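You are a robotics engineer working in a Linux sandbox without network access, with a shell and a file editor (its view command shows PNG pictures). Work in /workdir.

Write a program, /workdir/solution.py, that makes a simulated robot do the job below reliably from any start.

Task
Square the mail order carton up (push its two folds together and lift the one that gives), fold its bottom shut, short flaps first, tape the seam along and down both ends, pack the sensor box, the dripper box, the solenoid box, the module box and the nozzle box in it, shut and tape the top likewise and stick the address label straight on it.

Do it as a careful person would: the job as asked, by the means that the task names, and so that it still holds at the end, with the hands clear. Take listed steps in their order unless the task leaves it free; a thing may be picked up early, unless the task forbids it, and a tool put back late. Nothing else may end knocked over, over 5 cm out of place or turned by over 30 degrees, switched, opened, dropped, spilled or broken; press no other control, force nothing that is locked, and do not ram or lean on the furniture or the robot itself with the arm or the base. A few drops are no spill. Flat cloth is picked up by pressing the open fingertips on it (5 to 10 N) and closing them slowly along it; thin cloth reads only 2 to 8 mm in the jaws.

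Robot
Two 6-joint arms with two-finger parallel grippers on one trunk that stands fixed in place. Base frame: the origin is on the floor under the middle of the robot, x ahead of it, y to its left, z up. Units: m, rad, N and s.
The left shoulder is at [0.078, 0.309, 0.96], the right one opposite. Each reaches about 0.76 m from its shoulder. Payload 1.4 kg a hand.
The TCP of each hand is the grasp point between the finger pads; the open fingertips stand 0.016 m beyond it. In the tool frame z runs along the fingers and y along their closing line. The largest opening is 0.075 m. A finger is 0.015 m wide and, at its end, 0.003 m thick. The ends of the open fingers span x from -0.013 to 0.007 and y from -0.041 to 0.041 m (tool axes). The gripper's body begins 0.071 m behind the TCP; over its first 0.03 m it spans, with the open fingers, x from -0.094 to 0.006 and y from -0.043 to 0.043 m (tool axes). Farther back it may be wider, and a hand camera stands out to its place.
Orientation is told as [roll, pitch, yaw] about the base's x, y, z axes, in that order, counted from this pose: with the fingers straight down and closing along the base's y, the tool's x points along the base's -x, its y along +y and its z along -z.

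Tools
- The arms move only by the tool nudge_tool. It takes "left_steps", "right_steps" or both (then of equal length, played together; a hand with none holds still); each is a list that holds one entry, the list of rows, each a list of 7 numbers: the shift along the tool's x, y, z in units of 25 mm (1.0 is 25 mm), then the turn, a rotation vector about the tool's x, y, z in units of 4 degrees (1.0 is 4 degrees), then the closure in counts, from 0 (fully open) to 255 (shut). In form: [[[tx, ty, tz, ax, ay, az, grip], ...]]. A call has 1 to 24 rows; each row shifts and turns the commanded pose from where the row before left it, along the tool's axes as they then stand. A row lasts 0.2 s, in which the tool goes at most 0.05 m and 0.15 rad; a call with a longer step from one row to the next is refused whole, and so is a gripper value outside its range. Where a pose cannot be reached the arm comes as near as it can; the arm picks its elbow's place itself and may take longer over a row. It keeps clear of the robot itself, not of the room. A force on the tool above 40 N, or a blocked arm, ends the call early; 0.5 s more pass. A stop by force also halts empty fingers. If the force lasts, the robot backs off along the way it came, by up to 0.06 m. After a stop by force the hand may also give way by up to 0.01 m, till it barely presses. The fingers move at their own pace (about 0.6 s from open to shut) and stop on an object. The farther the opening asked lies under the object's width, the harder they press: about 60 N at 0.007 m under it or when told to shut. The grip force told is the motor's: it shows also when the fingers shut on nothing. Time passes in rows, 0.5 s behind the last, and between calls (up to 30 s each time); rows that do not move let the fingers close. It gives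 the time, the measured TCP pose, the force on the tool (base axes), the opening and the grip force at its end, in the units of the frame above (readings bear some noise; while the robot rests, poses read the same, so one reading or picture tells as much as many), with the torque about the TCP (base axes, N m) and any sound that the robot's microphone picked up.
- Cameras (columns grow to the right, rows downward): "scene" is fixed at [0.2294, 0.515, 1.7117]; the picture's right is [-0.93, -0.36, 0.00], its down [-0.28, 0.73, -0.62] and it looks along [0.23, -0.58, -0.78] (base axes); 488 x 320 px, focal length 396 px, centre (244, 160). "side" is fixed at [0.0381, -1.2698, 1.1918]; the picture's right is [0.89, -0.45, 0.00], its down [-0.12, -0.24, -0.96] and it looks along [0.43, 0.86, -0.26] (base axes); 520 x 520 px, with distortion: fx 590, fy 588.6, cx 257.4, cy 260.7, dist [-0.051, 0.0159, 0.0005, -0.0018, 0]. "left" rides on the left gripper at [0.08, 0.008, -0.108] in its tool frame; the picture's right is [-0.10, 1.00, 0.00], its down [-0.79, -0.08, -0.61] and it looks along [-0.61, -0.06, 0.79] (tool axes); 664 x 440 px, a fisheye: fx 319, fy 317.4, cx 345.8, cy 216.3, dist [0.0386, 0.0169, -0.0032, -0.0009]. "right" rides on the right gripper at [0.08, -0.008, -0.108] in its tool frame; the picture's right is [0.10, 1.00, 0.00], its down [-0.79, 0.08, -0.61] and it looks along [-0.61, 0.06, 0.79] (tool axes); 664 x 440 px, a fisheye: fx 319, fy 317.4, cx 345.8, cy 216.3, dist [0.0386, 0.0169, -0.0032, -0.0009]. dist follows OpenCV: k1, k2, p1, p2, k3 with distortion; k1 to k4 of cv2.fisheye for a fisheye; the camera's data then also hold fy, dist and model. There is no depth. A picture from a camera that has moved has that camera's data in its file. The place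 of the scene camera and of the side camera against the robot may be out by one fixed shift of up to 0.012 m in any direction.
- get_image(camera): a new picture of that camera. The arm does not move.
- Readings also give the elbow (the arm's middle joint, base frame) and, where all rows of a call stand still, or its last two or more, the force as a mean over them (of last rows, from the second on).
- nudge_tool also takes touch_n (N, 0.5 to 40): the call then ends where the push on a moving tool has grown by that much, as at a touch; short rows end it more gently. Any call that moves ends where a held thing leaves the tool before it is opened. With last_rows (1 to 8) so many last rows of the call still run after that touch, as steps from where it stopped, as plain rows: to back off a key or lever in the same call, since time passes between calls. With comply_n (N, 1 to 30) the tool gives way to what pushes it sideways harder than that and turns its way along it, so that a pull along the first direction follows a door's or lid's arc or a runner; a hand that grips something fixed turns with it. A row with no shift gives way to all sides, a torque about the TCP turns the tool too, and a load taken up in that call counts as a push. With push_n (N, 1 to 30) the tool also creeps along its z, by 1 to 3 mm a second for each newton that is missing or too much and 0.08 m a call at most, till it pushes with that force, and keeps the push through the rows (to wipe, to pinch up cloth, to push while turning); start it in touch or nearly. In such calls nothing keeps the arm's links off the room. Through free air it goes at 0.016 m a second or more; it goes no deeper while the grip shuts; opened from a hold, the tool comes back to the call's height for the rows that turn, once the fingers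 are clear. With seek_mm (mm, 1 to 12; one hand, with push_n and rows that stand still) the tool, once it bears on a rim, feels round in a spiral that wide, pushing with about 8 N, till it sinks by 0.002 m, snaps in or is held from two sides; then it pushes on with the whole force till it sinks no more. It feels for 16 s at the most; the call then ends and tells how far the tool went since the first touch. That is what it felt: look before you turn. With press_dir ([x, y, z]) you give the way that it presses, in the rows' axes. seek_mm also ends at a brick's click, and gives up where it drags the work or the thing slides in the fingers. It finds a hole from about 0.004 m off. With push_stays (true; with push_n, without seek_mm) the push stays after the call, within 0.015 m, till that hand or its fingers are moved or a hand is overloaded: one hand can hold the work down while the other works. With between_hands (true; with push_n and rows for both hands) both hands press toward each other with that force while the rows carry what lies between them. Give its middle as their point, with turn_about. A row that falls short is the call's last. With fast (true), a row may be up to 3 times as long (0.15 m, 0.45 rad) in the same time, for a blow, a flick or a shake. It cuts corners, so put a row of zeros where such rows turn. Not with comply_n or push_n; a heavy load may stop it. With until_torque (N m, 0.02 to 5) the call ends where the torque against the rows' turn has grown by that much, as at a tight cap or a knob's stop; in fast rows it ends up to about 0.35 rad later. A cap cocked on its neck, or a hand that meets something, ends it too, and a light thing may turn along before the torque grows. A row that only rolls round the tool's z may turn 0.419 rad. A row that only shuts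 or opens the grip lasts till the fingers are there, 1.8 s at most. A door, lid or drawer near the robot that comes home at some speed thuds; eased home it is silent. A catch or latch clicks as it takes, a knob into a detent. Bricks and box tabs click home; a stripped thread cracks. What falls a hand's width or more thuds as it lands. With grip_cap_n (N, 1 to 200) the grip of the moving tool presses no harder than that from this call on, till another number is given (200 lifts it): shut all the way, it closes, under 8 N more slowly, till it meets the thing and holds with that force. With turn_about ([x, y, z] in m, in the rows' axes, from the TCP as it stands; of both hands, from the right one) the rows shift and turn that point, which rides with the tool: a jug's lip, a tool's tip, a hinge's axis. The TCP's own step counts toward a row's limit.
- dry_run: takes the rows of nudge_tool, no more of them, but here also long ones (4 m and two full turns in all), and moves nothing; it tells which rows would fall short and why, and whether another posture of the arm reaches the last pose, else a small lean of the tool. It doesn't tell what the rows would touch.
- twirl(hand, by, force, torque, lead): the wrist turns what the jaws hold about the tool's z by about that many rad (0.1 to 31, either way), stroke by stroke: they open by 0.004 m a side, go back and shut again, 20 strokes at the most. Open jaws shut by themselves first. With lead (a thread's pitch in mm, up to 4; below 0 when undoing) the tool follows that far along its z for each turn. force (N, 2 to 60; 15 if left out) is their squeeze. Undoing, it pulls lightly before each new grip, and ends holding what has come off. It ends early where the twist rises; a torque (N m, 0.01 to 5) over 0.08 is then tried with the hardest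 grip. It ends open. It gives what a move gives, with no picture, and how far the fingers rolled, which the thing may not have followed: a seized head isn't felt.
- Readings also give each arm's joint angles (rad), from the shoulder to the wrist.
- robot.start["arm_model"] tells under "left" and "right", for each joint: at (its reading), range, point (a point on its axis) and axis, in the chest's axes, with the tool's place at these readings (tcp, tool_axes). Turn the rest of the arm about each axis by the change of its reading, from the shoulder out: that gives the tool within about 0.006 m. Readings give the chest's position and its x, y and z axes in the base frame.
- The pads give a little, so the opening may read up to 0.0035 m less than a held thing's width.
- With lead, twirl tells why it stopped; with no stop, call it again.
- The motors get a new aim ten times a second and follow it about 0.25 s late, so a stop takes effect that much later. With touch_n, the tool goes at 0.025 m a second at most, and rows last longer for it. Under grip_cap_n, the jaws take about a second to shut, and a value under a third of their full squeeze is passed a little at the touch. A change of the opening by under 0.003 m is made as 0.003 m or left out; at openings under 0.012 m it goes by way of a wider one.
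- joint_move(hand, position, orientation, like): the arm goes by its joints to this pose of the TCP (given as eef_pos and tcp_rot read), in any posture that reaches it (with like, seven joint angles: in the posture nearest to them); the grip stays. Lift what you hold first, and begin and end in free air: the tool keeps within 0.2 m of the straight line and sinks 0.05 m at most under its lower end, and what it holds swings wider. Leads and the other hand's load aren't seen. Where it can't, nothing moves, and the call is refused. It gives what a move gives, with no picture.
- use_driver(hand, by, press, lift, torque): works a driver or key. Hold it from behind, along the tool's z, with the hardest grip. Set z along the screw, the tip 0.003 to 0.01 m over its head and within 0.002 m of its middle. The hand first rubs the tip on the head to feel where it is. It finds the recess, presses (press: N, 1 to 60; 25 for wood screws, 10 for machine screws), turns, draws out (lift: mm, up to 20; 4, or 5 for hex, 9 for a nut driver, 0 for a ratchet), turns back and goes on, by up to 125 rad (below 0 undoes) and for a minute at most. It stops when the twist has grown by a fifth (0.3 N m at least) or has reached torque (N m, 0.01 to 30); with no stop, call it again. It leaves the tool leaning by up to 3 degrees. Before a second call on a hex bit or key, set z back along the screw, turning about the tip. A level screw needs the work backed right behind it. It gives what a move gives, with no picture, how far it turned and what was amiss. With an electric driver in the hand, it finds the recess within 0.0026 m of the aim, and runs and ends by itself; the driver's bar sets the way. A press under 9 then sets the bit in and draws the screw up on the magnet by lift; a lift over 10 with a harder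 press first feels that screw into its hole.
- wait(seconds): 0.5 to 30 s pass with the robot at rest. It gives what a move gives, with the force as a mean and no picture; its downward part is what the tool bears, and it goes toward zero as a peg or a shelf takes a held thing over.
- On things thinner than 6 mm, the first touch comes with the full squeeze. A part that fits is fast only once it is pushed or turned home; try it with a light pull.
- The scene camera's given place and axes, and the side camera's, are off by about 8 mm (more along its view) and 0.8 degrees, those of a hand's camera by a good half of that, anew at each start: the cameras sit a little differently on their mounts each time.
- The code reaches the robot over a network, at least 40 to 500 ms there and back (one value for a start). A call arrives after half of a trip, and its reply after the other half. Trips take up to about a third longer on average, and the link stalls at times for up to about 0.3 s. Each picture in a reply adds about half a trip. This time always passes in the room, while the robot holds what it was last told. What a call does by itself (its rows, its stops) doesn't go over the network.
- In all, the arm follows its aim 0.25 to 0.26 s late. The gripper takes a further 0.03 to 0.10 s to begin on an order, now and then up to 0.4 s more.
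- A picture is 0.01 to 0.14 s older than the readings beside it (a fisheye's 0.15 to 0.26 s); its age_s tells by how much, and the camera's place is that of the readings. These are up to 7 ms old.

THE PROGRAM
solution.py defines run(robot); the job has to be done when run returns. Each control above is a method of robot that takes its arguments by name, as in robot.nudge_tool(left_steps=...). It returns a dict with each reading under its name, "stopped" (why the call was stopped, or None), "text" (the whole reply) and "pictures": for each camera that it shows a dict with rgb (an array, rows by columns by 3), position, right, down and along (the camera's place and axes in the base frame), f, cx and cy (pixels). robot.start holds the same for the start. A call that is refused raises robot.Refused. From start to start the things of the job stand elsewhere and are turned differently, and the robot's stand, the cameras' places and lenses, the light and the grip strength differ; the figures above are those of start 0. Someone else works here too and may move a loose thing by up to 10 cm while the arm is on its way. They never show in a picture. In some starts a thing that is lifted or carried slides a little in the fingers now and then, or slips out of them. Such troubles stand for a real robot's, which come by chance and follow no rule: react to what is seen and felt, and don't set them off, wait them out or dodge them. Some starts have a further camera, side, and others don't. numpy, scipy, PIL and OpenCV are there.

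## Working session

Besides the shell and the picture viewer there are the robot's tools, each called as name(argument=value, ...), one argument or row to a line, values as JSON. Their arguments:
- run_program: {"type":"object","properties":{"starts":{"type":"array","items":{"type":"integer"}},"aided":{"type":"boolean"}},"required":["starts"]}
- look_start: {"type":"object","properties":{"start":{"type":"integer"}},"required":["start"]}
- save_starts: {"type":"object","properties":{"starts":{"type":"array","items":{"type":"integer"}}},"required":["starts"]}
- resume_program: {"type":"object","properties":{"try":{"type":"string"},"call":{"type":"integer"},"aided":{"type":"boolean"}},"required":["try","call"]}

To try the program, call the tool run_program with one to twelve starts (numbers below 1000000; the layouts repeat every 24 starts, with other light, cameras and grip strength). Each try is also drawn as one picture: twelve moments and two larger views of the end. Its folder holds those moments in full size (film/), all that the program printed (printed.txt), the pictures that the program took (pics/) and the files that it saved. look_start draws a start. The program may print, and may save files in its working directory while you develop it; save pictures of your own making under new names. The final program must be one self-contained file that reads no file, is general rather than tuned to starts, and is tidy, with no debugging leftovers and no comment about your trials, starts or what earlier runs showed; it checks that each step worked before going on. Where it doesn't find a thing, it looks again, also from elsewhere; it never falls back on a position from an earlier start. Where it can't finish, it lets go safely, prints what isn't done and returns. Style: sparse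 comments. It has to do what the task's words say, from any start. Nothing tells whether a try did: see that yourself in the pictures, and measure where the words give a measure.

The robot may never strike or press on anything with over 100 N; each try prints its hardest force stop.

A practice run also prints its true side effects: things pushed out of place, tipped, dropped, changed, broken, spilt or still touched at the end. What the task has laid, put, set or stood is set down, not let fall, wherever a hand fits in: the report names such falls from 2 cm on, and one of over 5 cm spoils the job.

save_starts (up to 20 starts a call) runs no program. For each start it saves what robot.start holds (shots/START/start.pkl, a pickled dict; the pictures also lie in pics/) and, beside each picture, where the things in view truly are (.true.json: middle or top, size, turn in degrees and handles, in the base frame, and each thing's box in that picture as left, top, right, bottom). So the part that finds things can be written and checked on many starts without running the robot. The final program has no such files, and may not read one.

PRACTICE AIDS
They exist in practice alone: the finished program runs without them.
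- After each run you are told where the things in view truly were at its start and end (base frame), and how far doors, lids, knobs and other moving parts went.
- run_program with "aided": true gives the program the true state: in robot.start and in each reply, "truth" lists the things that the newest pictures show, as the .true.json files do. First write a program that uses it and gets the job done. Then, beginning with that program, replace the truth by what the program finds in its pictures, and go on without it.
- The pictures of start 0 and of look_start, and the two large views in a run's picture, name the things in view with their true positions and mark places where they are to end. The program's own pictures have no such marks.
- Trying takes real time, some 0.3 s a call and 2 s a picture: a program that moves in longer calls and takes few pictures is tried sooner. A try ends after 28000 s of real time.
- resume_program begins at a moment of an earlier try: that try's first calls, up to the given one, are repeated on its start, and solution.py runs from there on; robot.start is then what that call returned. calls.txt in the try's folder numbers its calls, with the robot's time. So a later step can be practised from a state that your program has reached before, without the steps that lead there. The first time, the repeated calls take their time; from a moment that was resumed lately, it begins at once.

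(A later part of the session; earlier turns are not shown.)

View /workdir/tmp/o.png

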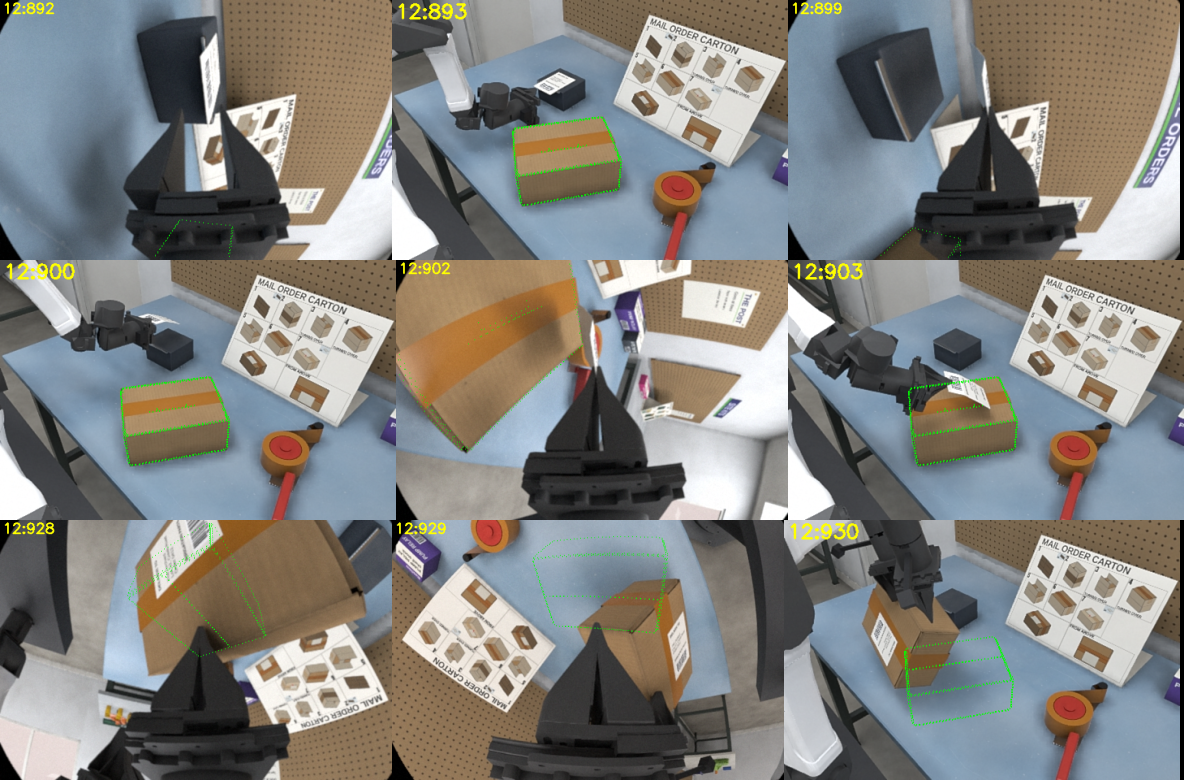

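```bash
cd /workdir && ls && wc -l src/*
```

```text
exp1.py
exp10.py
exp11.py
exp12.py
exp13.py
exp14.py
exp15.py
exp16.py
exp17.py
exp18.py
exp19.py
exp2.py
exp20.py
exp21.py
exp22.py
exp23.py
exp24.py
exp25.py
exp26.py
exp3.py
exp4.py
exp5.py
exp6.py
exp7.py
exp8.py
exp9.py
last.sh
lg.sh
mk.sh
mont.py
pics
runs
shots
solution.py
src
start0
tmp
    71 src/aid.py
   401 src/arm.py
    92 src/base.py
    52 src/cam.py
    82 src/carton.py
    96 src/dev.py
   301 src/eyes.py
  1083 src/job.py
    68 src/kin.py
   352 src/see.py
  2598 total
```

```bash
cd /workdir && cat src/job.py | sed -n 1,560p
```

```text
# ---------------------------------------------------------------- the job
GUN_BALLS = np.array([[0.04 + 0.03 * math.cos(a), 0.007 + 0.03 * math.sin(a), 0, 0.03] for a in np.arange(6) * math.pi / 3]
                     + [[0.138, -0.044, z, 0.018] for z in (-0.012, 0.012)] + [[0.105, -0.03, 0, 0.026]]
                     + [[x, -0.017, 0, 0.017] for x in (-0.14, -0.11, -0.08, -0.05, -0.02)])
ROLLER, ROLLER_R = np.array([0.143, -0.051, 0]), 0.011
FLOOR = TABLE + 2 * CARD
# where the boxes go: from the carton's middle away from the left arm and to the left, and on which other box
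SLOTS = {"module": (0.088, 0.033, None), "nozzle": (0.003, 0.033, None), "sensor": (0.071, -0.033, None),
         "dripper": (0.073, -0.033, "sensor"), "solenoid": (0.081, 0.033, "module")}
# where the carton stands for each part of the job: x, y and the heading of its seam
SHORT_FLAPS, TAPING, TIPPING, PACKING = (0.46, -0.14, -60 * D2R), (0.46, -0.14, -35 * D2R), (0.48, -0.1, 0), (0.425, -0.03, -42 * D2R)


def standing(place):
    """An open carton that stands upright at a place."""
    M = pose([*place[:2], TABLE + CARD / 2 + HIGH_LONG], rz(place[2] - math.pi / 2) @ ry(-math.pi / 2))
    return Carton(M @ pose([0, 0, -WIDE / 2 - CARD / 2]), math.pi / 2, [[math.pi / 2] * 4, [0] * 4])


def floor_frame(carton):
    """Frame on the floor of the open carton, x along it and away from the left arm."""
    M = carton.middle
    return pose([*M[:2, 3], FLOOR], rz(wrap(math.atan2(M[1, 1], M[0, 1]) + 0.7, math.pi) - 0.7))


def end_walls(F):
    return [(F @ pose([end * (LONG / 2 + 0.1), 0, 0]), np.array([0.1, 0.1, up])) for end, up in ((-1, 0.215), (1, 0.183))]


def over_slot(F, T):
    """Where the tool last stops on its way down to these poses in the carton."""
    along, _, high = np.moveaxis((inv(F) @ T)[..., :3, 3], -1, 0)
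    return pose(np.multiply.outer(0.25 * np.minimum(0.055 - along, 0), F[:3, 0]) + np.multiply.outer(np.maximum(0.025, 0.063 - high), EZ)) @ T


def arc(length, turn):
    return pose((length * np.sinc(turn / 2 / math.pi))[:, None] * rz(turn / 2)[..., 0], rz(turn))


def gun_grasp(tilt, flip):
    return pose(GUN_GRIP, frame(ry(-np.asarray(tilt, float)) @ -EZ, y=flip * EY))


GUN_GRIP, GUN_TILTS = np.array([-0.07, -0.017, 0]), np.arange(0, 61, 10) * D2R
GUN_GRASPS, TAPING_GRASP = gun_grasp(GUN_TILTS, 1), gun_grasp(0.1, -1)


class Job(Eyes, Aided):
    def __init__(self, link):
        super().__init__(link)
        self.home = self.gun_spot = self.grasp = None
        self.cleared, self.gun_home, self.labelled, self.unsure = False, False, False, False
        self.long_flaps_shut, self.given_up = False, False
        self.ledge, self.strips, self.drift = 0.006, 0, 0.0

    @property
    def taped(self):
        return self.carton.taped if self.carton else 0

    def flat_plan(self):
        """How far to push the flat carton sideways, then ahead and round, so that both hands can work on it."""
        M = self.carton.middle
        yaw = math.atan2(M[1, 0], M[0, 0])
        side, ahead, turn = grid(np.arange(-24, 25, 2) / 100, np.arange(25) / 100, np.arange(-50, 31, 4) * D2R + 2 * D2R)
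        moves = pose(np.outer(side, EY)) @ arc(ahead, turn)
        front = M @ moves @ inv(M) @ self.carton.T
        x, y = front[:, 0, 3], front[:, 1, 3]
        off = (np.maximum(0.535 + 0.5 * np.maximum(y + 0.25, 0) - x, 0) + np.maximum(x - 0.57, 0) + np.maximum(-0.28 - y, 0)
               + np.maximum(y + 0.19, 0) + 0.15 * np.maximum(np.abs(yaw + turn + 0.15) - 0.1, 0))
        cost = 10 * off + np.abs(side) + np.abs(ahead) + 0.12 * (side != 0) + 0.12 * (ahead != 0) + 9 * (0.11 * np.abs(turn) > np.abs(ahead) + 1e-6)
        nearest = M[0, 3] + side * M[0, 1] - (HIGH_LONG + FLAP) * M[0, 0] - 0.14 * abs(M[0, 1])
        cost += 100 * np.maximum(0.225 - nearest, 0) * (ahead != 0)
        best = np.argsort(cost)[:600]
        rim = grid((-1, 0, 1), np.linspace(-1, 1, 7), (0,)).T * [HIGH_LONG + FLAP, (LONG + WIDE) / 2, 0] + [0, 0, 0.02]
        rim = np.vstack([rim, [[-0.04, -0.26, 0.03], [-0.06, -0.31, 0.05]]])
        ends = M @ moves[best]
        room = box_distance(rim @ np.swapaxes(ends[:, :3, :3], 1, 2) + ends[:, None, :3, 3], self.fixed(("table", *SLOTS))).min(-1)
        k = best[np.argmin(cost[best] + 20 * np.maximum(0.025 - room, 0))]
        return side[k], ahead[k], turn[k]

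    def push_flat(self, contacts, normal, moves):
        """Pushes the flat carton by fingertips at points of its rim through moves, all given in its middle's frame."""
        c, M = self.carton, self.carton.middle
        frames = M @ np.concatenate([moves[:1], moves[:1], moves, moves[-1:]])
        back, up = np.r_[0.03, 0.02, [0] * len(moves), 0.02], np.r_[0.04, [0.003] * (len(moves) + 1), 0.03]
        states = [c.but(T=F @ inv(M) @ c.T) for F in frames]
        ways, partner = {}, None
        for arm, point in contacts.items():
            tips = [np.r_[apply(F, point - b * normal)[:2], TABLE + u] for F, b, u in zip(frames, back, up)]
            normals = unit(frames[:, :3, :3] @ normal - 2 * EZ)
            ways[arm] = self.tip_way(arm, tips, normals, states, range(12), partner, "pushing the flat carton")
            partner = arm.solve(ways[arm])[0]
        self.reach_both({arm: way[0] for arm, way in ways.items()}, 0)
        self.confirm(*ways)
        self.follow({arm: way[1] for arm, way in ways.items()}, 0.06)
        self.refine(*ways, within=0.002)
        self.follow({arm: way[2:-1] for arm, way in ways.items()}, 0.06)
        self.follow({arm: pose(np.clip(arm.goal - arm.T, -0.02, 0.02)[:3, 3] * [1, 1, 0]) @ arm.goal for arm in ways}, 0.04)
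        self.follow({arm: way[-1] for arm, way in ways.items()}, 0.08)
        self.carton = states[-1]
        self.see_carton()

    def place_flat(self, side, ahead, turn):
        print('flat', self.carton.T[:2, 3], side, ahead, turn / D2R)  #dev
        if side:
            normal, stroke = np.sign(side) * EY, np.linspace(0, min(abs(side), 0.1), 3)
            self.push_flat({self.arms[int(side > 0)]: -normal * (LONG + WIDE + CARD) / 2}, normal, pose(np.outer(stroke, normal)))
        else:
            t = np.linspace(0, 1, 4)
            self.push_flat({arm: 0.14 * arm.side * EY - (HIGH_LONG + FLAP) * EX for arm in self.arms}, EX, arc(ahead * t, turn * t))

    def pin_way(self):
        """Poses of the left fingertips that find the table, the flat carton's near rim and the ledge of its lower layer."""
        c, yaw = self.carton, math.atan2(*self.carton.T[1::-1, 0])
        steps = [[-0.035, 0, 0.05], [-0.018, 0, 0.014], [-0.014, 0, 0.002], [0, 0, 0.002], [0.013, 0, 0]]
        heading, lean, roll = grid(np.arange(-60, 21, 10), np.arange(35, 66, 5), np.arange(-120, 121, 15)) * D2R
        A = aimed(yaw + heading, lean, roll)
        options = tip_pose(apply(c.T, np.array([-HIGH_LONG - FLAP, -0.025, -CARD / 2]) + steps), A[:, None])
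        opened = [box for a in (40, 90, 125) for box in c.but(shear=a * D2R).boxes(without=(0, 4, 8, 9, 10, 11))]
        cost = 4 * np.abs(A[:, 2, 0]) + np.abs(heading) + 3 * np.abs(lean - 0.95)
        return options[self.choose(self.left, options, self.fixed(("table",)), opened, 0, False, cost, "holding the lower layer")]

    def pin_layer(self, way):
        """Feels for the table and then for the lower layer's ledge, and bears down on that."""
        L = self.left
        L.push = -4 * EZ
        self.follow({L: way[2]}, 0.03, hold=2)
        floor = L.tip[2]
        L.push = -2 * EZ
        self.follow({L: way[3]}, 0.02)
        L.push = None
        self.follow({L: pose((floor - TABLE + self.ledge) * EZ) @ way[4]}, 0.01)
        L.push = -4 * EZ
        self.settle(L)
        step = L.tip[2] - floor
        print('pin', round(floor - TABLE, 4), round(step, 4), self.ledge, (apply(inv(self.carton.T), L.tip) * 1e3).round())  #dev
        if not 0.0018 < step < 0.0075:
            self.ledge += 0.0015 * np.sign(0.004 - step)
            raise Failed("the left fingertips have missed the lower layer")
        for force in (8, 12, 16):
            L.push = -force * EZ
            self.settle(L, hold=1)

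    def square(self):
        """Pushes the flat carton's right fold toward the left hand, which holds its lower layer, and lifts it up and over."""
        L, R, c = self.left, self.right, self.carton
        C, pin = c.T, self.pin_way()
        table, *rest = self.fixed()
        # the right wall's angle, the fingertips' place along and off it, and how hard they push and lift
        angle, radius, off, push, lift = np.array([
            (2, 0.19, -0.05, 0, 0), (2, 0.188, 0.006, 0, -3), (2, 0.166, 0.008, 4, -3), (12, 0.164, 0.008, 8, 1.5), (25, 0.163, 0.009, 6, 1.5),
            (40, 0.158, 0.009, 4, 1), (55, 0.148, 0.007, 2, 0), *((a, 0.13, CARD, 0, 0) for a in (75, 95, 115, 127, 138, 115, 95, 80))]).T
        tips = apply(C, (rx(-angle * D2R) @ np.c_[0 * off, -radius, -off][..., None])[..., 0] + [-0.022, -LONG / 2, CARD / 2])
        heading, lean, roll = grid(np.arange(30, 101, 5), np.arange(30, 66, 5), np.arange(-120, 121, 15)) * D2R
        options = tip_pose(tips, aimed(math.atan2(C[1, 0], C[0, 0]) + heading, lean, roll)[:, None])
        hull = aimed(heading, lean, roll) @ FINGER_HULL.T
        ramp = np.arctan2(hull[:, 2], -hull[:, 1]).max(-1)
        k = self.choose(R, options, rest, [table], 0, L.solve(pin[-1])[0], 2 * ramp, "lifting the fold")
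        way = options[k]
        print('ramp', (np.array([ramp[k], heading[k], lean[k], roll[k]]) / D2R).round())  #dev
        self.reach_both({L: pin[0], R: way[0]}, 0)
        self.confirm(L, R)
        self.follow({L: pin[1], R: way[1]}, 0.06)
        self.refine(L, R)
        self.pin_layer(pin)
        held, inward = L.tip, unit(pin[-1, :3, 3] - way[2, :3, 3])
        for k in range(1, len(way) - 3):
            R.push, L.push = push[k] * inward + lift[k] * EZ, -0.5 * push[k] * inward - 16 * EZ
            self.follow({R: way[k], L: L.goal}, 0.04 if k < 7 else 0.08, hold=0)
            self.carton = c.but(shear=min(angle[k], 90) * D2R)
            print('      lift', angle[k], ((R.T - R.goal)[:3, 3] @ C[:3, :3] * 1e3).round(), ((L.tip - held) @ C[:3, :3] * 1e3).round(), R.force, L.force)  #dev
            if norm(L.tip - held) > 0.025 or (k > 5 and R.miss > 0.045):
                raise Failed("the fold doesn't give")
        self.link.wait(seconds=8)
        self.follow({R: way[-3:]}, 0.08, hold=0)
        L.push = R.push = None
        self.follow({L: [pose(0.004 * EZ) @ L.goal, pin[1], pin[0]], R: pose(-0.05 * C[:3, 1]) @ way[-1]}, 0.08)
        self.see_carton()

    def pinch(self, arm, force):
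        arm.holds = "carton"
        self.jaws({arm: 0}, grip_cap_n=force)

    def tumble(self, end, yaw, target):
        """Frames of the lying carton's middle as this end is raised and it comes to stand at a new place."""
        c = self.carton
        M = c.middle
        now = math.atan2(*((1 - 2 * end) * M[1::-1, 0]))
        start = pose(M[:3, 3], rz(now))
        corners = np.vstack([apply(inv(start) @ P, h * grid(*[(-1, 1)] * 3).T) for P, h in c.boxes()])
        frames, angles = [], np.array([0, 3, 15, 30, 45, 62, 78, 90, 90])
        for t, angle, lift in zip((0, 0.1, 0.4, 0.7, 0.9, 1, 1, 1, 1), angles, (0, 0.025, 0.02, 0.018, 0.018, 0.018, 0.018, 0.02, 0)):
            A = rz(now + wrap(yaw - now) * min(t, angle / 70)) @ ry(angle * D2R)
            frames.append(pose([*(M[:2, 3] * (1 - t) + np.array(target) * t), TABLE + lift - (corners @ A[2]).min()], A))
        return np.array(frames)

    def stand_up(self, end, yaw, target):
        L, c = self.left, self.carton
        frames = self.tumble(end, yaw, target)
        plates = c.plates()[0]
        k = 4 + 4 * end + np.argmax(plates[:4, 2, 3])
        flap = inv(frames[0]) @ plates[k]
        heading, side, along = grid(np.arange(-65, 66, 5) * D2R, (1, -1), (-0.02, 0, 0.02))
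        G = pose(np.c_[0 * along + flap[0, 3] - FLAP / 2 + 0.02, along, 0 * along + flap[2, 3]],
                 frame(rz(heading)[..., 0], y=side[:, None] * EZ))
        ways = frames @ G[:, None]
        ways = np.concatenate([pose(-0.05 * frames[0, :3, 0]) @ ways[:, :1], ways], 1)
        fits = self.rate(L, ways[:, :2], c.boxes(), gap=0.04, partner=False) > 0.3
        way = ways[self.choose(L, ways, self.fixed(), gap=0.03, partner=False, cost=20.0 * ~fits + 10 * np.abs(along), what="standing the carton up")]
        self.approach(L, way, 0.06, 0.004)
        self.confirm(L)
        self.follow({L: way[1]}, 0.06)
        self.pinch(L, 30)
        L.load = (0.1, apply(inv(way[1]), frames[0, :3, 3]))
        self.follow({L: way[2:9]}, 0.1)
        L.load = None
        self.follow({L: way[9]}, 0.03)
        self.jaws({L: 0.05}, grip_cap_n=200)
        L.release()
        self.follow({L: pose(0.05 * EZ) @ L.goal}, 0.06)
        c.moved(frames[-1] @ inv(frames[0]))
        self.see_carton()

    def tip_way(self, arm, tips, normals, states, touched, partner, what):
        """Poses of the shut fingertips that push along the normals at these points, as the carton goes through states."""
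        heading, lean, roll = grid(np.arange(-75, 76, 15), np.arange(0, 81, 10), np.arange(-105, 106, 15)) * D2R
        A = aimed(arm.heading(tips[0]) + heading, lean, roll)
        table, *rest = self.fixed()
        return self.thread(arm, tip_pose(np.array(tips)[:, None], A), [rest + s.boxes(without=touched) for s in states],
                           [[table] + [s.boxes()[k] for k in touched] for s in states], 0, partner, 1 - normals @ A[:, :, 2].T, what)

    def flap_way(self, arm, wall, states, offs, partner, along):
        end = self.carton.upper
        k = 4 + 4 * end + wall
        normals = np.array([s.plates()[0][k, :3, 2] for s in states])
        tips = [s.on_flap(end, wall, 0.07, along, off) for s, off in zip(states, offs)]
        return self.tip_way(arm, tips, normals, states, (k,), partner, "folding a flap"), normals

    def by_side(self, walls):
        return dict(zip(self.arms, sorted(walls, key=lambda i: -self.carton.plates()[0][i, 1, 3])))

    def crease_way(self, wall, holder=None):
        """The hand and its poses that pinch an upright flap and turn it about its crease as far as there is room."""
        c, end = self.carton, self.carton.upper
        k, out = 4 + 4 * end + wall, (2 * end - 1) * EX
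        along, lean, flip = grid(np.arange(-0.09, 0.091, 0.018) * (0.65 if wall % 2 else 1), np.arange(-70, 71, 10) * D2R, (1, -1))
        grasps = pose((FLAP / 2 - 0.014) * out + np.outer(along, EY), frame(rz(lean) @ -out, y=flip[:, None] * EZ))
        angles = np.r_[c.flaps[end, wall], np.arange(15, 76, 10) * D2R]
        angles = angles[(angles == angles[0]) | (angles > angles[0] + 5 * D2R)]
        frames = np.array([c.folded(end, (wall,), a).plates()[0][k] for a in angles])
        ways = np.concatenate([frames[:1] @ pose(0.045 * out), frames]) @ grasps[:, None]
        avoid = self.fixed() + c.boxes(without=(k,))
        best = -np.inf, None
        for arm in self.arms if holder is None else [self.other(holder)]:
< truncated lines 257-287 >
...les[k - 1]))
        self.follow({arm: [*way[:k:-1], last]}, 0.1)
        self.jaws({arm: 0.03})
        arm.release()
        self.follow({arm: last @ inv(way[1]) @ way[0]}, 0.1)
        self.carton.flaps[self.carton.upper, wall] = rest
        if holder is None:
            self.see_carton()

    def press_flaps(self, walls, lasts, force, aside=0.0):
        """Presses two facing flaps in together, the left one first in lasts; gives the hands' ways back."""
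        c, end, walls = self.carton, self.carton.upper, self.by_side(walls)
        first = c.flaps[end, list(walls.values())].min()
        steps = np.linspace(first, max(lasts), max(2, round((max(lasts) - first) / (18 * D2R)) + 1))
        angles = np.minimum(np.r_[first, steps][:, None], lasts)
        states = [c.folded(end, walls.values(), a) for a in angles]
        ways, normals, partner = {}, {}, None
        for arm, wall in walls.items():
            along = -aside * (arm is self.right) * np.sign(c.plates()[0][wall, 0, 1])
            ways[arm], normals[arm] = self.flap_way(arm, wall, states, np.r_[0.025, 0 * steps], partner, along)
            partner = arm.solve(ways[arm])[0]
        self.reach_both({arm: way[0] for arm, way in ways.items()}, 0)
        self.refine(*self.arms, within=0.003)
        self.confirm(*self.arms)
        for k in range(1, len(angles)):
            for arm in self.arms:
                arm.push = normals[arm][k] * force * min(k / 3, 1)
            self.follow({arm: ways[arm][k] for arm in self.arms}, 0.07, hold=0)
        self.link.wait(seconds=6)
        self.carton = states[-1]
        self.aid_note('held')  #dev
        return {arm: ways[arm][angles[:, i] > 0.45 * lasts[i]][::-1] for i, arm in enumerate(self.arms)}

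    def let_go(self, ways):
        for arm in ways:
            arm.push = None
        self.follow({arm: [*way, pose(0.03 * EZ) @ way[-1]] for arm, way in ways.items()}, 0.1)

    def shut_short_flaps(self):
        """Bends the bottom's short flaps in so far that they stay level."""
        self.let_go(self.press_flaps((1, 3), np.full(2, 132 * D2R), 5))
        self.carton.flaps[0, [1, 3]] = 85 * D2R
        self.see_carton()

    def latch_short_flaps(self):
        """Bends the top's near short flap in till it stays level, and holds the one over the boxes down till a long flap catches it."""
        L, R = self.arms
        ways = self.press_flaps((1, 3), np.array([135, 86]) * D2R, 5, 0.02)
        self.let_go({L: ways[L]})
        self.carton.flaps[1, self.by_side((1, 3))[L]] = 85 * D2R
        self.see_carton(L)
        self.break_crease(self.by_side((0, 2))[L], R)
        self.let_go({R: ways[R]})
        self.see_carton()

    def shut_long_flaps(self):
        self.let_go(self.press_flaps((0, 2), np.full(2, 88 * D2R), 6.5))
        self.carton.flaps[self.carton.upper] = np.array([53, 88, 53, 88]) * D2R
        self.long_flaps_shut = True
        self.see_carton()

    def reach_both(self, goals, gap=None):
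        """Brings both hands to their poses, first the one whose place isn't taken by the other."""
        order = sorted(goals, key=lambda arm: -self.clearance(arm, arm.solve(goals[arm])[0], ()))
        self.clear_of(order[0], goals[order[0]][None])
        for arm in order:
            self.reach(arm, goals[arm], gap)

    def foot_frame(self):
        """Frame on the table under the standing carton's middle, x along the seam and away from the robot."""
        S = self.seam_frame()
        return pose([*S[:2, 3], TABLE], S[:3, :3] @ rz(math.pi))

    def wall_way(self, arm, frames, high, offs, what):
        """Tool poses that keep both open fingertips on the long wall at the arm's side, as the carton goes through frames."""
        inward, about, lean = grid((1, -1), np.arange(-40, 41, 10) * D2R, np.arange(15, 76, 5) * D2R)
        normal = -arm.side * EY
        A = frame(normal * np.cos(lean)[:, None] - ry(about)[..., 2] * np.sin(lean)[:, None], x=inward[:, None] * normal)
        tips = high * EZ - np.outer(WIDE / 2 + CARD + np.array(offs), normal)
        local = tip_pose(tips, A[:, None])
        shape = self.carton.but(T=inv(self.foot_frame()) @ self.carton.T)
        hull = np.vstack([PALM, FINGER[2:]])
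        room = (box_distance(hull[:, :3] @ np.swapaxes(A, 1, 2) + local[:, np.argmin(offs), None, :3, 3], shape.boxes()) - hull[:, 3]).min(-1)
        cost = 20.0 * (room < 0.003) + 1.0 * (inward > 0) + 0.5 * np.abs(about) + 0.3 * lean
        options = frames @ local
        k = self.choose(arm, options, self.fixed(), (), 0.075, False, cost, what)
        print('wall', arm.hand, inward[k], about[k] / D2R, lean[k] / D2R, room[k])  #dev
        return options[k]

    def herd(self, target):
        """Slides the standing carton to a place (x, y, yaw) between the fingertips of both hands."""
        start, goal = self.foot_frame(), pose([*target[:2], TABLE], rz(target[2]))
        frames = np.array([between(start, goal, t) for t in (0, 0, 0, 0.33, 0.67, 1, 1)])
        high = 0.065 if self.carton.upper else 0.11
        ways = {arm: self.wall_way(arm, frames, high, (0.04, 0.01, 0, 0, 0, 0, 0.03), "sliding the carton") for arm in self.arms}
        self.reach_both({arm: way[0] for arm, way in ways.items()}, 0.075)
        self.confirm(*self.arms)
        self.follow({arm: way[1] for arm, way in ways.items()}, 0.08)
        self.refine(*self.arms, within=0.003)
        for k in range(2, 6):
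            for arm in self.arms:
                arm.push = -min(2.5 * k - 2.5, 5) * arm.side * frames[k, :3, 1]
            self.follow({arm: way[k] for arm, way in ways.items()}, 0.05, hold=0)
        for arm in self.arms:
            arm.push = None
        self.follow({arm: way[6] for arm, way in ways.items()}, 0.06)
        self.carton.moved(goal @ inv(start))
        self.see_carton()

    def lay_down(self):
        """Tips the standing carton over onto the right hand, which stops its foot and then lets it down."""
        L, R, c, F = self.left, self.right, self.carton, self.foot_frame()
        foot = F @ pose([0, -WIDE / 2 - CARD, 0])
        tilts = foot @ pose(np.zeros(3), rx(np.array([0, 0, 0, 11, 24, 36, 48]) * D2R))
        tips = [apply(T, [0, WIDE + 2 * CARD + off, high]) for T, off, high in
                zip(tilts, (0.04, 0.01, 0, 0, 0, 0, 0), (0.14, 0.14, 0.14, 0.145, 0.15, 0.152, 0.154))]
        states = [c.but(T=T @ inv(foot) @ c.T) for T in tilts]
        push = self.tip_way(L, tips, -tilts[:, :3, 1], states, range(12), None, "tipping the carton")
        tips = apply(foot, [[0, -y, z] for y, z in ((0.04, 0.04), (0.005, 0.016), (0.05, 0.016), (0.12, 0.014), (0.2, 0.01), (0.23, 0.02))])
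        heading, lean, roll = grid(np.arange(-50, 11, 5), np.arange(40, 71, 5), np.arange(-120, 121, 15)) * D2R
        A = aimed(heading + math.pi / 2, lean, roll)
        hull = A @ FINGER_HULL.T
        ramp = np.arctan2(hull[:, 2], -hull[:, 1]).max(-1)
        table, *rest = self.fixed()
        stop = self.thread(R, tip_pose(tips[:, None], F[:3, :3] @ A), [rest] * 6, [[table]] * 6, 0, None, 3 * ramp, "letting the carton down")
        hull = F[:3, :3].T @ stop[:, :3, :3] @ FINGER_HULL.T; print('ramp', np.arctan2(hull[:, 2], -hull[:, 1]).max(-1) / D2R)  #dev
        self.reach_both({L: push[0], R: stop[0]}, 0)
        self.confirm(L, R)
        self.follow({L: push[1], R: stop[1]}, 0.06)
        self.refine(L, R, within=0.003)
        self.follow({L: push[2:5]}, 0.05)
        self.follow({R: stop[2]}, 0.06)
        self.follow({L: push[5:]}, 0.04)
        self.follow({R: stop[3]}, 0.06)
        self.follow({R: stop[4:]}, 0.05)
        c.moved(foot @ pose(np.zeros(3), rx(math.pi / 2)) @ inv(foot))
        self.see_carton()

    def gun_ways(self, gun, grasp):
        T = gun @ grasp
        return np.stack([pose(0.02 * EZ) @ T @ pose([0, 0, -0.05]), T, pose(0.04 * EZ) @ T], -3)

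    def rate_gun(self, guns, cost):
        """For each of the grasps, the best of these poses of the gun to take it at or leave it at, and its worth."""
        ways = self.gun_ways(guns[:, None], GUN_GRASPS).reshape(-1, 3, 4, 4)
        table, *rest = self.fixed(("gun",))
        score = self.rate(self.right, ways, rest + self.carton.boxes(), [table], 0.07, False, 3000).reshape(len(guns), -1)
        worth = 2 * score - cost[:, None] - 10 * (score < 0)
        return guns[worth.argmax(0)], worth.max(0)

    def gun_picks(self):
        """Where the hand can't stand square to the gun, it takes it askew."""
        twist, side = grid(np.arange(-24, 25, 8) * D2R, np.arange(-14, 15, 7) * D2R)
        turned = pose(GUN_GRIP + np.outer(0.04 * np.abs(side), EZ), rz(twist) @ rx(side)) @ pose(-GUN_GRIP)
        return self.rate_gun(self.things["gun"][0] @ turned, 2.5 * np.abs(twist) + 5 * np.abs(side))

    def take_gun(self, gun, grasp):
        R = self.right
        self.approach(R, self.gun_ways(gun, grasp), 0.07)
        way = self.glance(R, "gun") @ self.gun_ways(gun, grasp)
        self.follow({R: way[:2]}, 0.06)
        self.refine(R, within=0.003)
        self.jaws({R: 0}, grip_cap_n=200)
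        print('gun gap', R.gap)  #dev
        if R.gap < 0.01:
            self.doubtful.add("gun")
            raise Failed("the fingers have missed the tape gun")
        self.grasp, R.holds = grasp, "gun"
        R.load = (0.45, apply(inv(grasp), [0, 0.01, 0.01]))
        R.held = np.c_[apply(inv(grasp), GUN_BALLS[:, :3]), GUN_BALLS[:, 3]]
        self.follow({R: way[2]}, 0.06)
        self.aid_note('gun held', R)  #dev

    def put_gun(self, gun):
        R = self.right
        way = self.gun_ways(gun, self.grasp)
        self.approach(R, way[::-1])
        self.follow({R: way[1]}, 0.04)
        R.release()
        self.things["gun"] = gun, self.things["gun"][1]
        self.settle(R)
        self.jaws({R: 0.07})
        self.follow({R: way[0]}, 0.08)
        self.seek("gun", self.shoot(R, "scene"))

    def move_gun(self, spots, cost):
        """Takes the gun to the best of these places."""
        picks, picked = self.gun_picks()
        puts, put = self.rate_gun(spots, cost)
        k = np.argmax(picked + put - 0.3 * np.abs(GUN_TILTS - 0.6))
        print('move gun', puts[k][:2, 3], logr(puts[k][:3, :3])[2] / D2R, 'tilt', GUN_TILTS[k] / D2R, 'askew', logr((inv(self.things['gun'][0]) @ picks[k])[:3, :3]) / D2R, picked[k], put[k])  #dev
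        if min(picked[k], put[k]) < -8:
            raise Failed("the right arm has no posture for moving the tape gun")
        self.take_gun(picks[k], GUN_GRASPS[k])
        self.gun_spot = puts[k]
        self.put_gun(self.gun_spot)

    def gun_is_ready(self):
        ways = self.gun_ways(self.things["gun"][0], TAPING_GRASP)
        return self.gun_spot is not None and self.right.solve(ways)[1].min() > 0.03

    def stage_gun(self):
        """Lays the gun where the right hand can take it the way round that taping needs."""
        if self.gun_spot is None:
            self.home = self.things["gun"][0]
        x, y, yaw = grid(np.arange(0.34, 0.6, 0.02), np.arange(-0.8, -0.56, 0.02), np.arange(0, 101, 10) * D2R)
        spots = pose(np.c_[x, y, 0 * x + GUN_HIGH], rz(yaw))
        balls = GUN_BALLS[:, :3] @ np.swapaxes(spots[:, :3, :3], 1, 2) + spots[:, None, :3, 3]
        room = (box_distance(balls, self.everything(("gun", "table"))) - GUN_BALLS[:, 3]).min(-1)
        keep = (room > 0.04) & np.all(balls[:, :9, :2].min(1) > [self.edge + 0.09, self.rims[0] + 0.04], 1)
        score = self.rate(self.right, self.gun_ways(spots, TAPING_GRASP), self.everything(("gun", "table")), (), 0.07, False)
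        cost = 2 * (1 - np.maximum(score, -1)) + 3 * (score < 0.4) + 10 * np.maximum(0.08 - room, 0)
        cost += 8 * np.maximum(balls[..., 1].max(1) + 0.65, 0) + 8 * np.maximum(self.edge + 0.01 - balls[..., 0].min(1), 0)
        if not keep.any():
            raise Failed("there is no free spot for the tape gun")
        self.move_gun(spots[keep], cost[keep])

    def return_gun(self):
        x, y, twist = grid(np.arange(-2, 3) * 0.012, np.arange(-2, 3) * 0.012, np.arange(-18, 19, 6) * D2R)
        self.move_gun(self.home @ planar(np.c_[x, y, twist]), 30 * np.hypot(x, y) + 2 * np.abs(twist))
        self.gun_home = bool(np.all(np.array(apart(self.things["gun"][0], self.home)) < [0.04, 24 * D2R]))
        self.park(self.right)

    def seam_frame(self):
        """Frame on the middle of the shut flaps: x along the seam toward the left, z up."""
        M = self.carton.middle
        yaw = wrap(math.atan2(M[1, 1], M[0, 1]) - 2.1, math.pi) + 2.1
        return pose([*M[:2, 3], M[2, 3] + HIGH_LONG + CARD / 2], rz(yaw))

    def rolling(self, S, along, up, tilt):
        """The tool's pose with the gun's roller at this place in the seam's frame."""
        c, s = math.cos(tilt * D2R), math.sin(tilt * D2R)
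        A = np.array([[s, -c, 0], [0, 0, 1], [-c, -s, 0]])
        return S @ pose(np.array([along, 0, up]) - A @ ROLLER, A) @ TAPING_GRASP

    def press_top(self, options, gap, partner, cost, check=False):
        """Sets the left hand down on the shut flaps, at the best of these poses that leaves the right arm room."""
        L, c = self.left, self.carton
        ways = pose(np.outer([0.075, 0.03, 0], EZ)) @ options[:, None]
        shut = c.folded(c.upper, (0, 2), math.pi / 2)
        score = self.rate(L, ways, self.fixed(), shut.boxes(), gap, False, cost=cost)
        best = np.argsort(cost - score)[:300]
        q = L.solve(options[best])[0]
        room = np.min([self.clearance(L, q, (), (), gap, p) for p in partner], 0)
        k = np.argmax(np.minimum(score[best], room / 0.025) - cost[best])
        print('hold', score[best[k]].round(2), room[k].round(3), q[k])  #dev
        if min(score[best[k]], room[k] / 0.015) < -0.2:
            raise Failed("the left hand can't hold the flaps")
        way = ways[best[k]]
        self.reach(L, way[0], gap)
        self.refine(L, within=0.003)
        if check:
            self.confirm(L)
        L.push = -8 * EZ
        self.follow({L: way[1]}, 0.06, hold=0)
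        L.push = -20 * EZ
        self.follow({L: way[2]}, 0.04, hold=2)
        self.carton = shut

    def brace(self, partner):
        """Holds the shut carton down by the left half of its top, clear of these postures of the right arm."""
        S = self.seam_frame()
        heading, lean, spin, along, side = grid(np.arange(-75, 31, 15) * D2R, np.arange(25, 71, 15) * D2R, np.arange(-90, 91, 45) * D2R,
                                                (-0.06, -0.03, 0, 0.03, 0.06), (-0.06, -0.045))
        options = tip_pose(apply(S, np.c_[along, side, 0 * side]), aimed(self.left.heading(S[:3, 3]) + heading, lean, spin))
        self.press_top(options, 0, partner, 0.3 * lean + 5 * np.abs(along + 0.02))

    def lift_off(self, arm, height=0.06):
        arm.push = None
        self.follow({arm: pose(height * EZ) @ arm.goal}, 0.08)

    def roller(self, S):
        return apply(inv(S) @ self.right.T @ inv(self.grasp), ROLLER)
```

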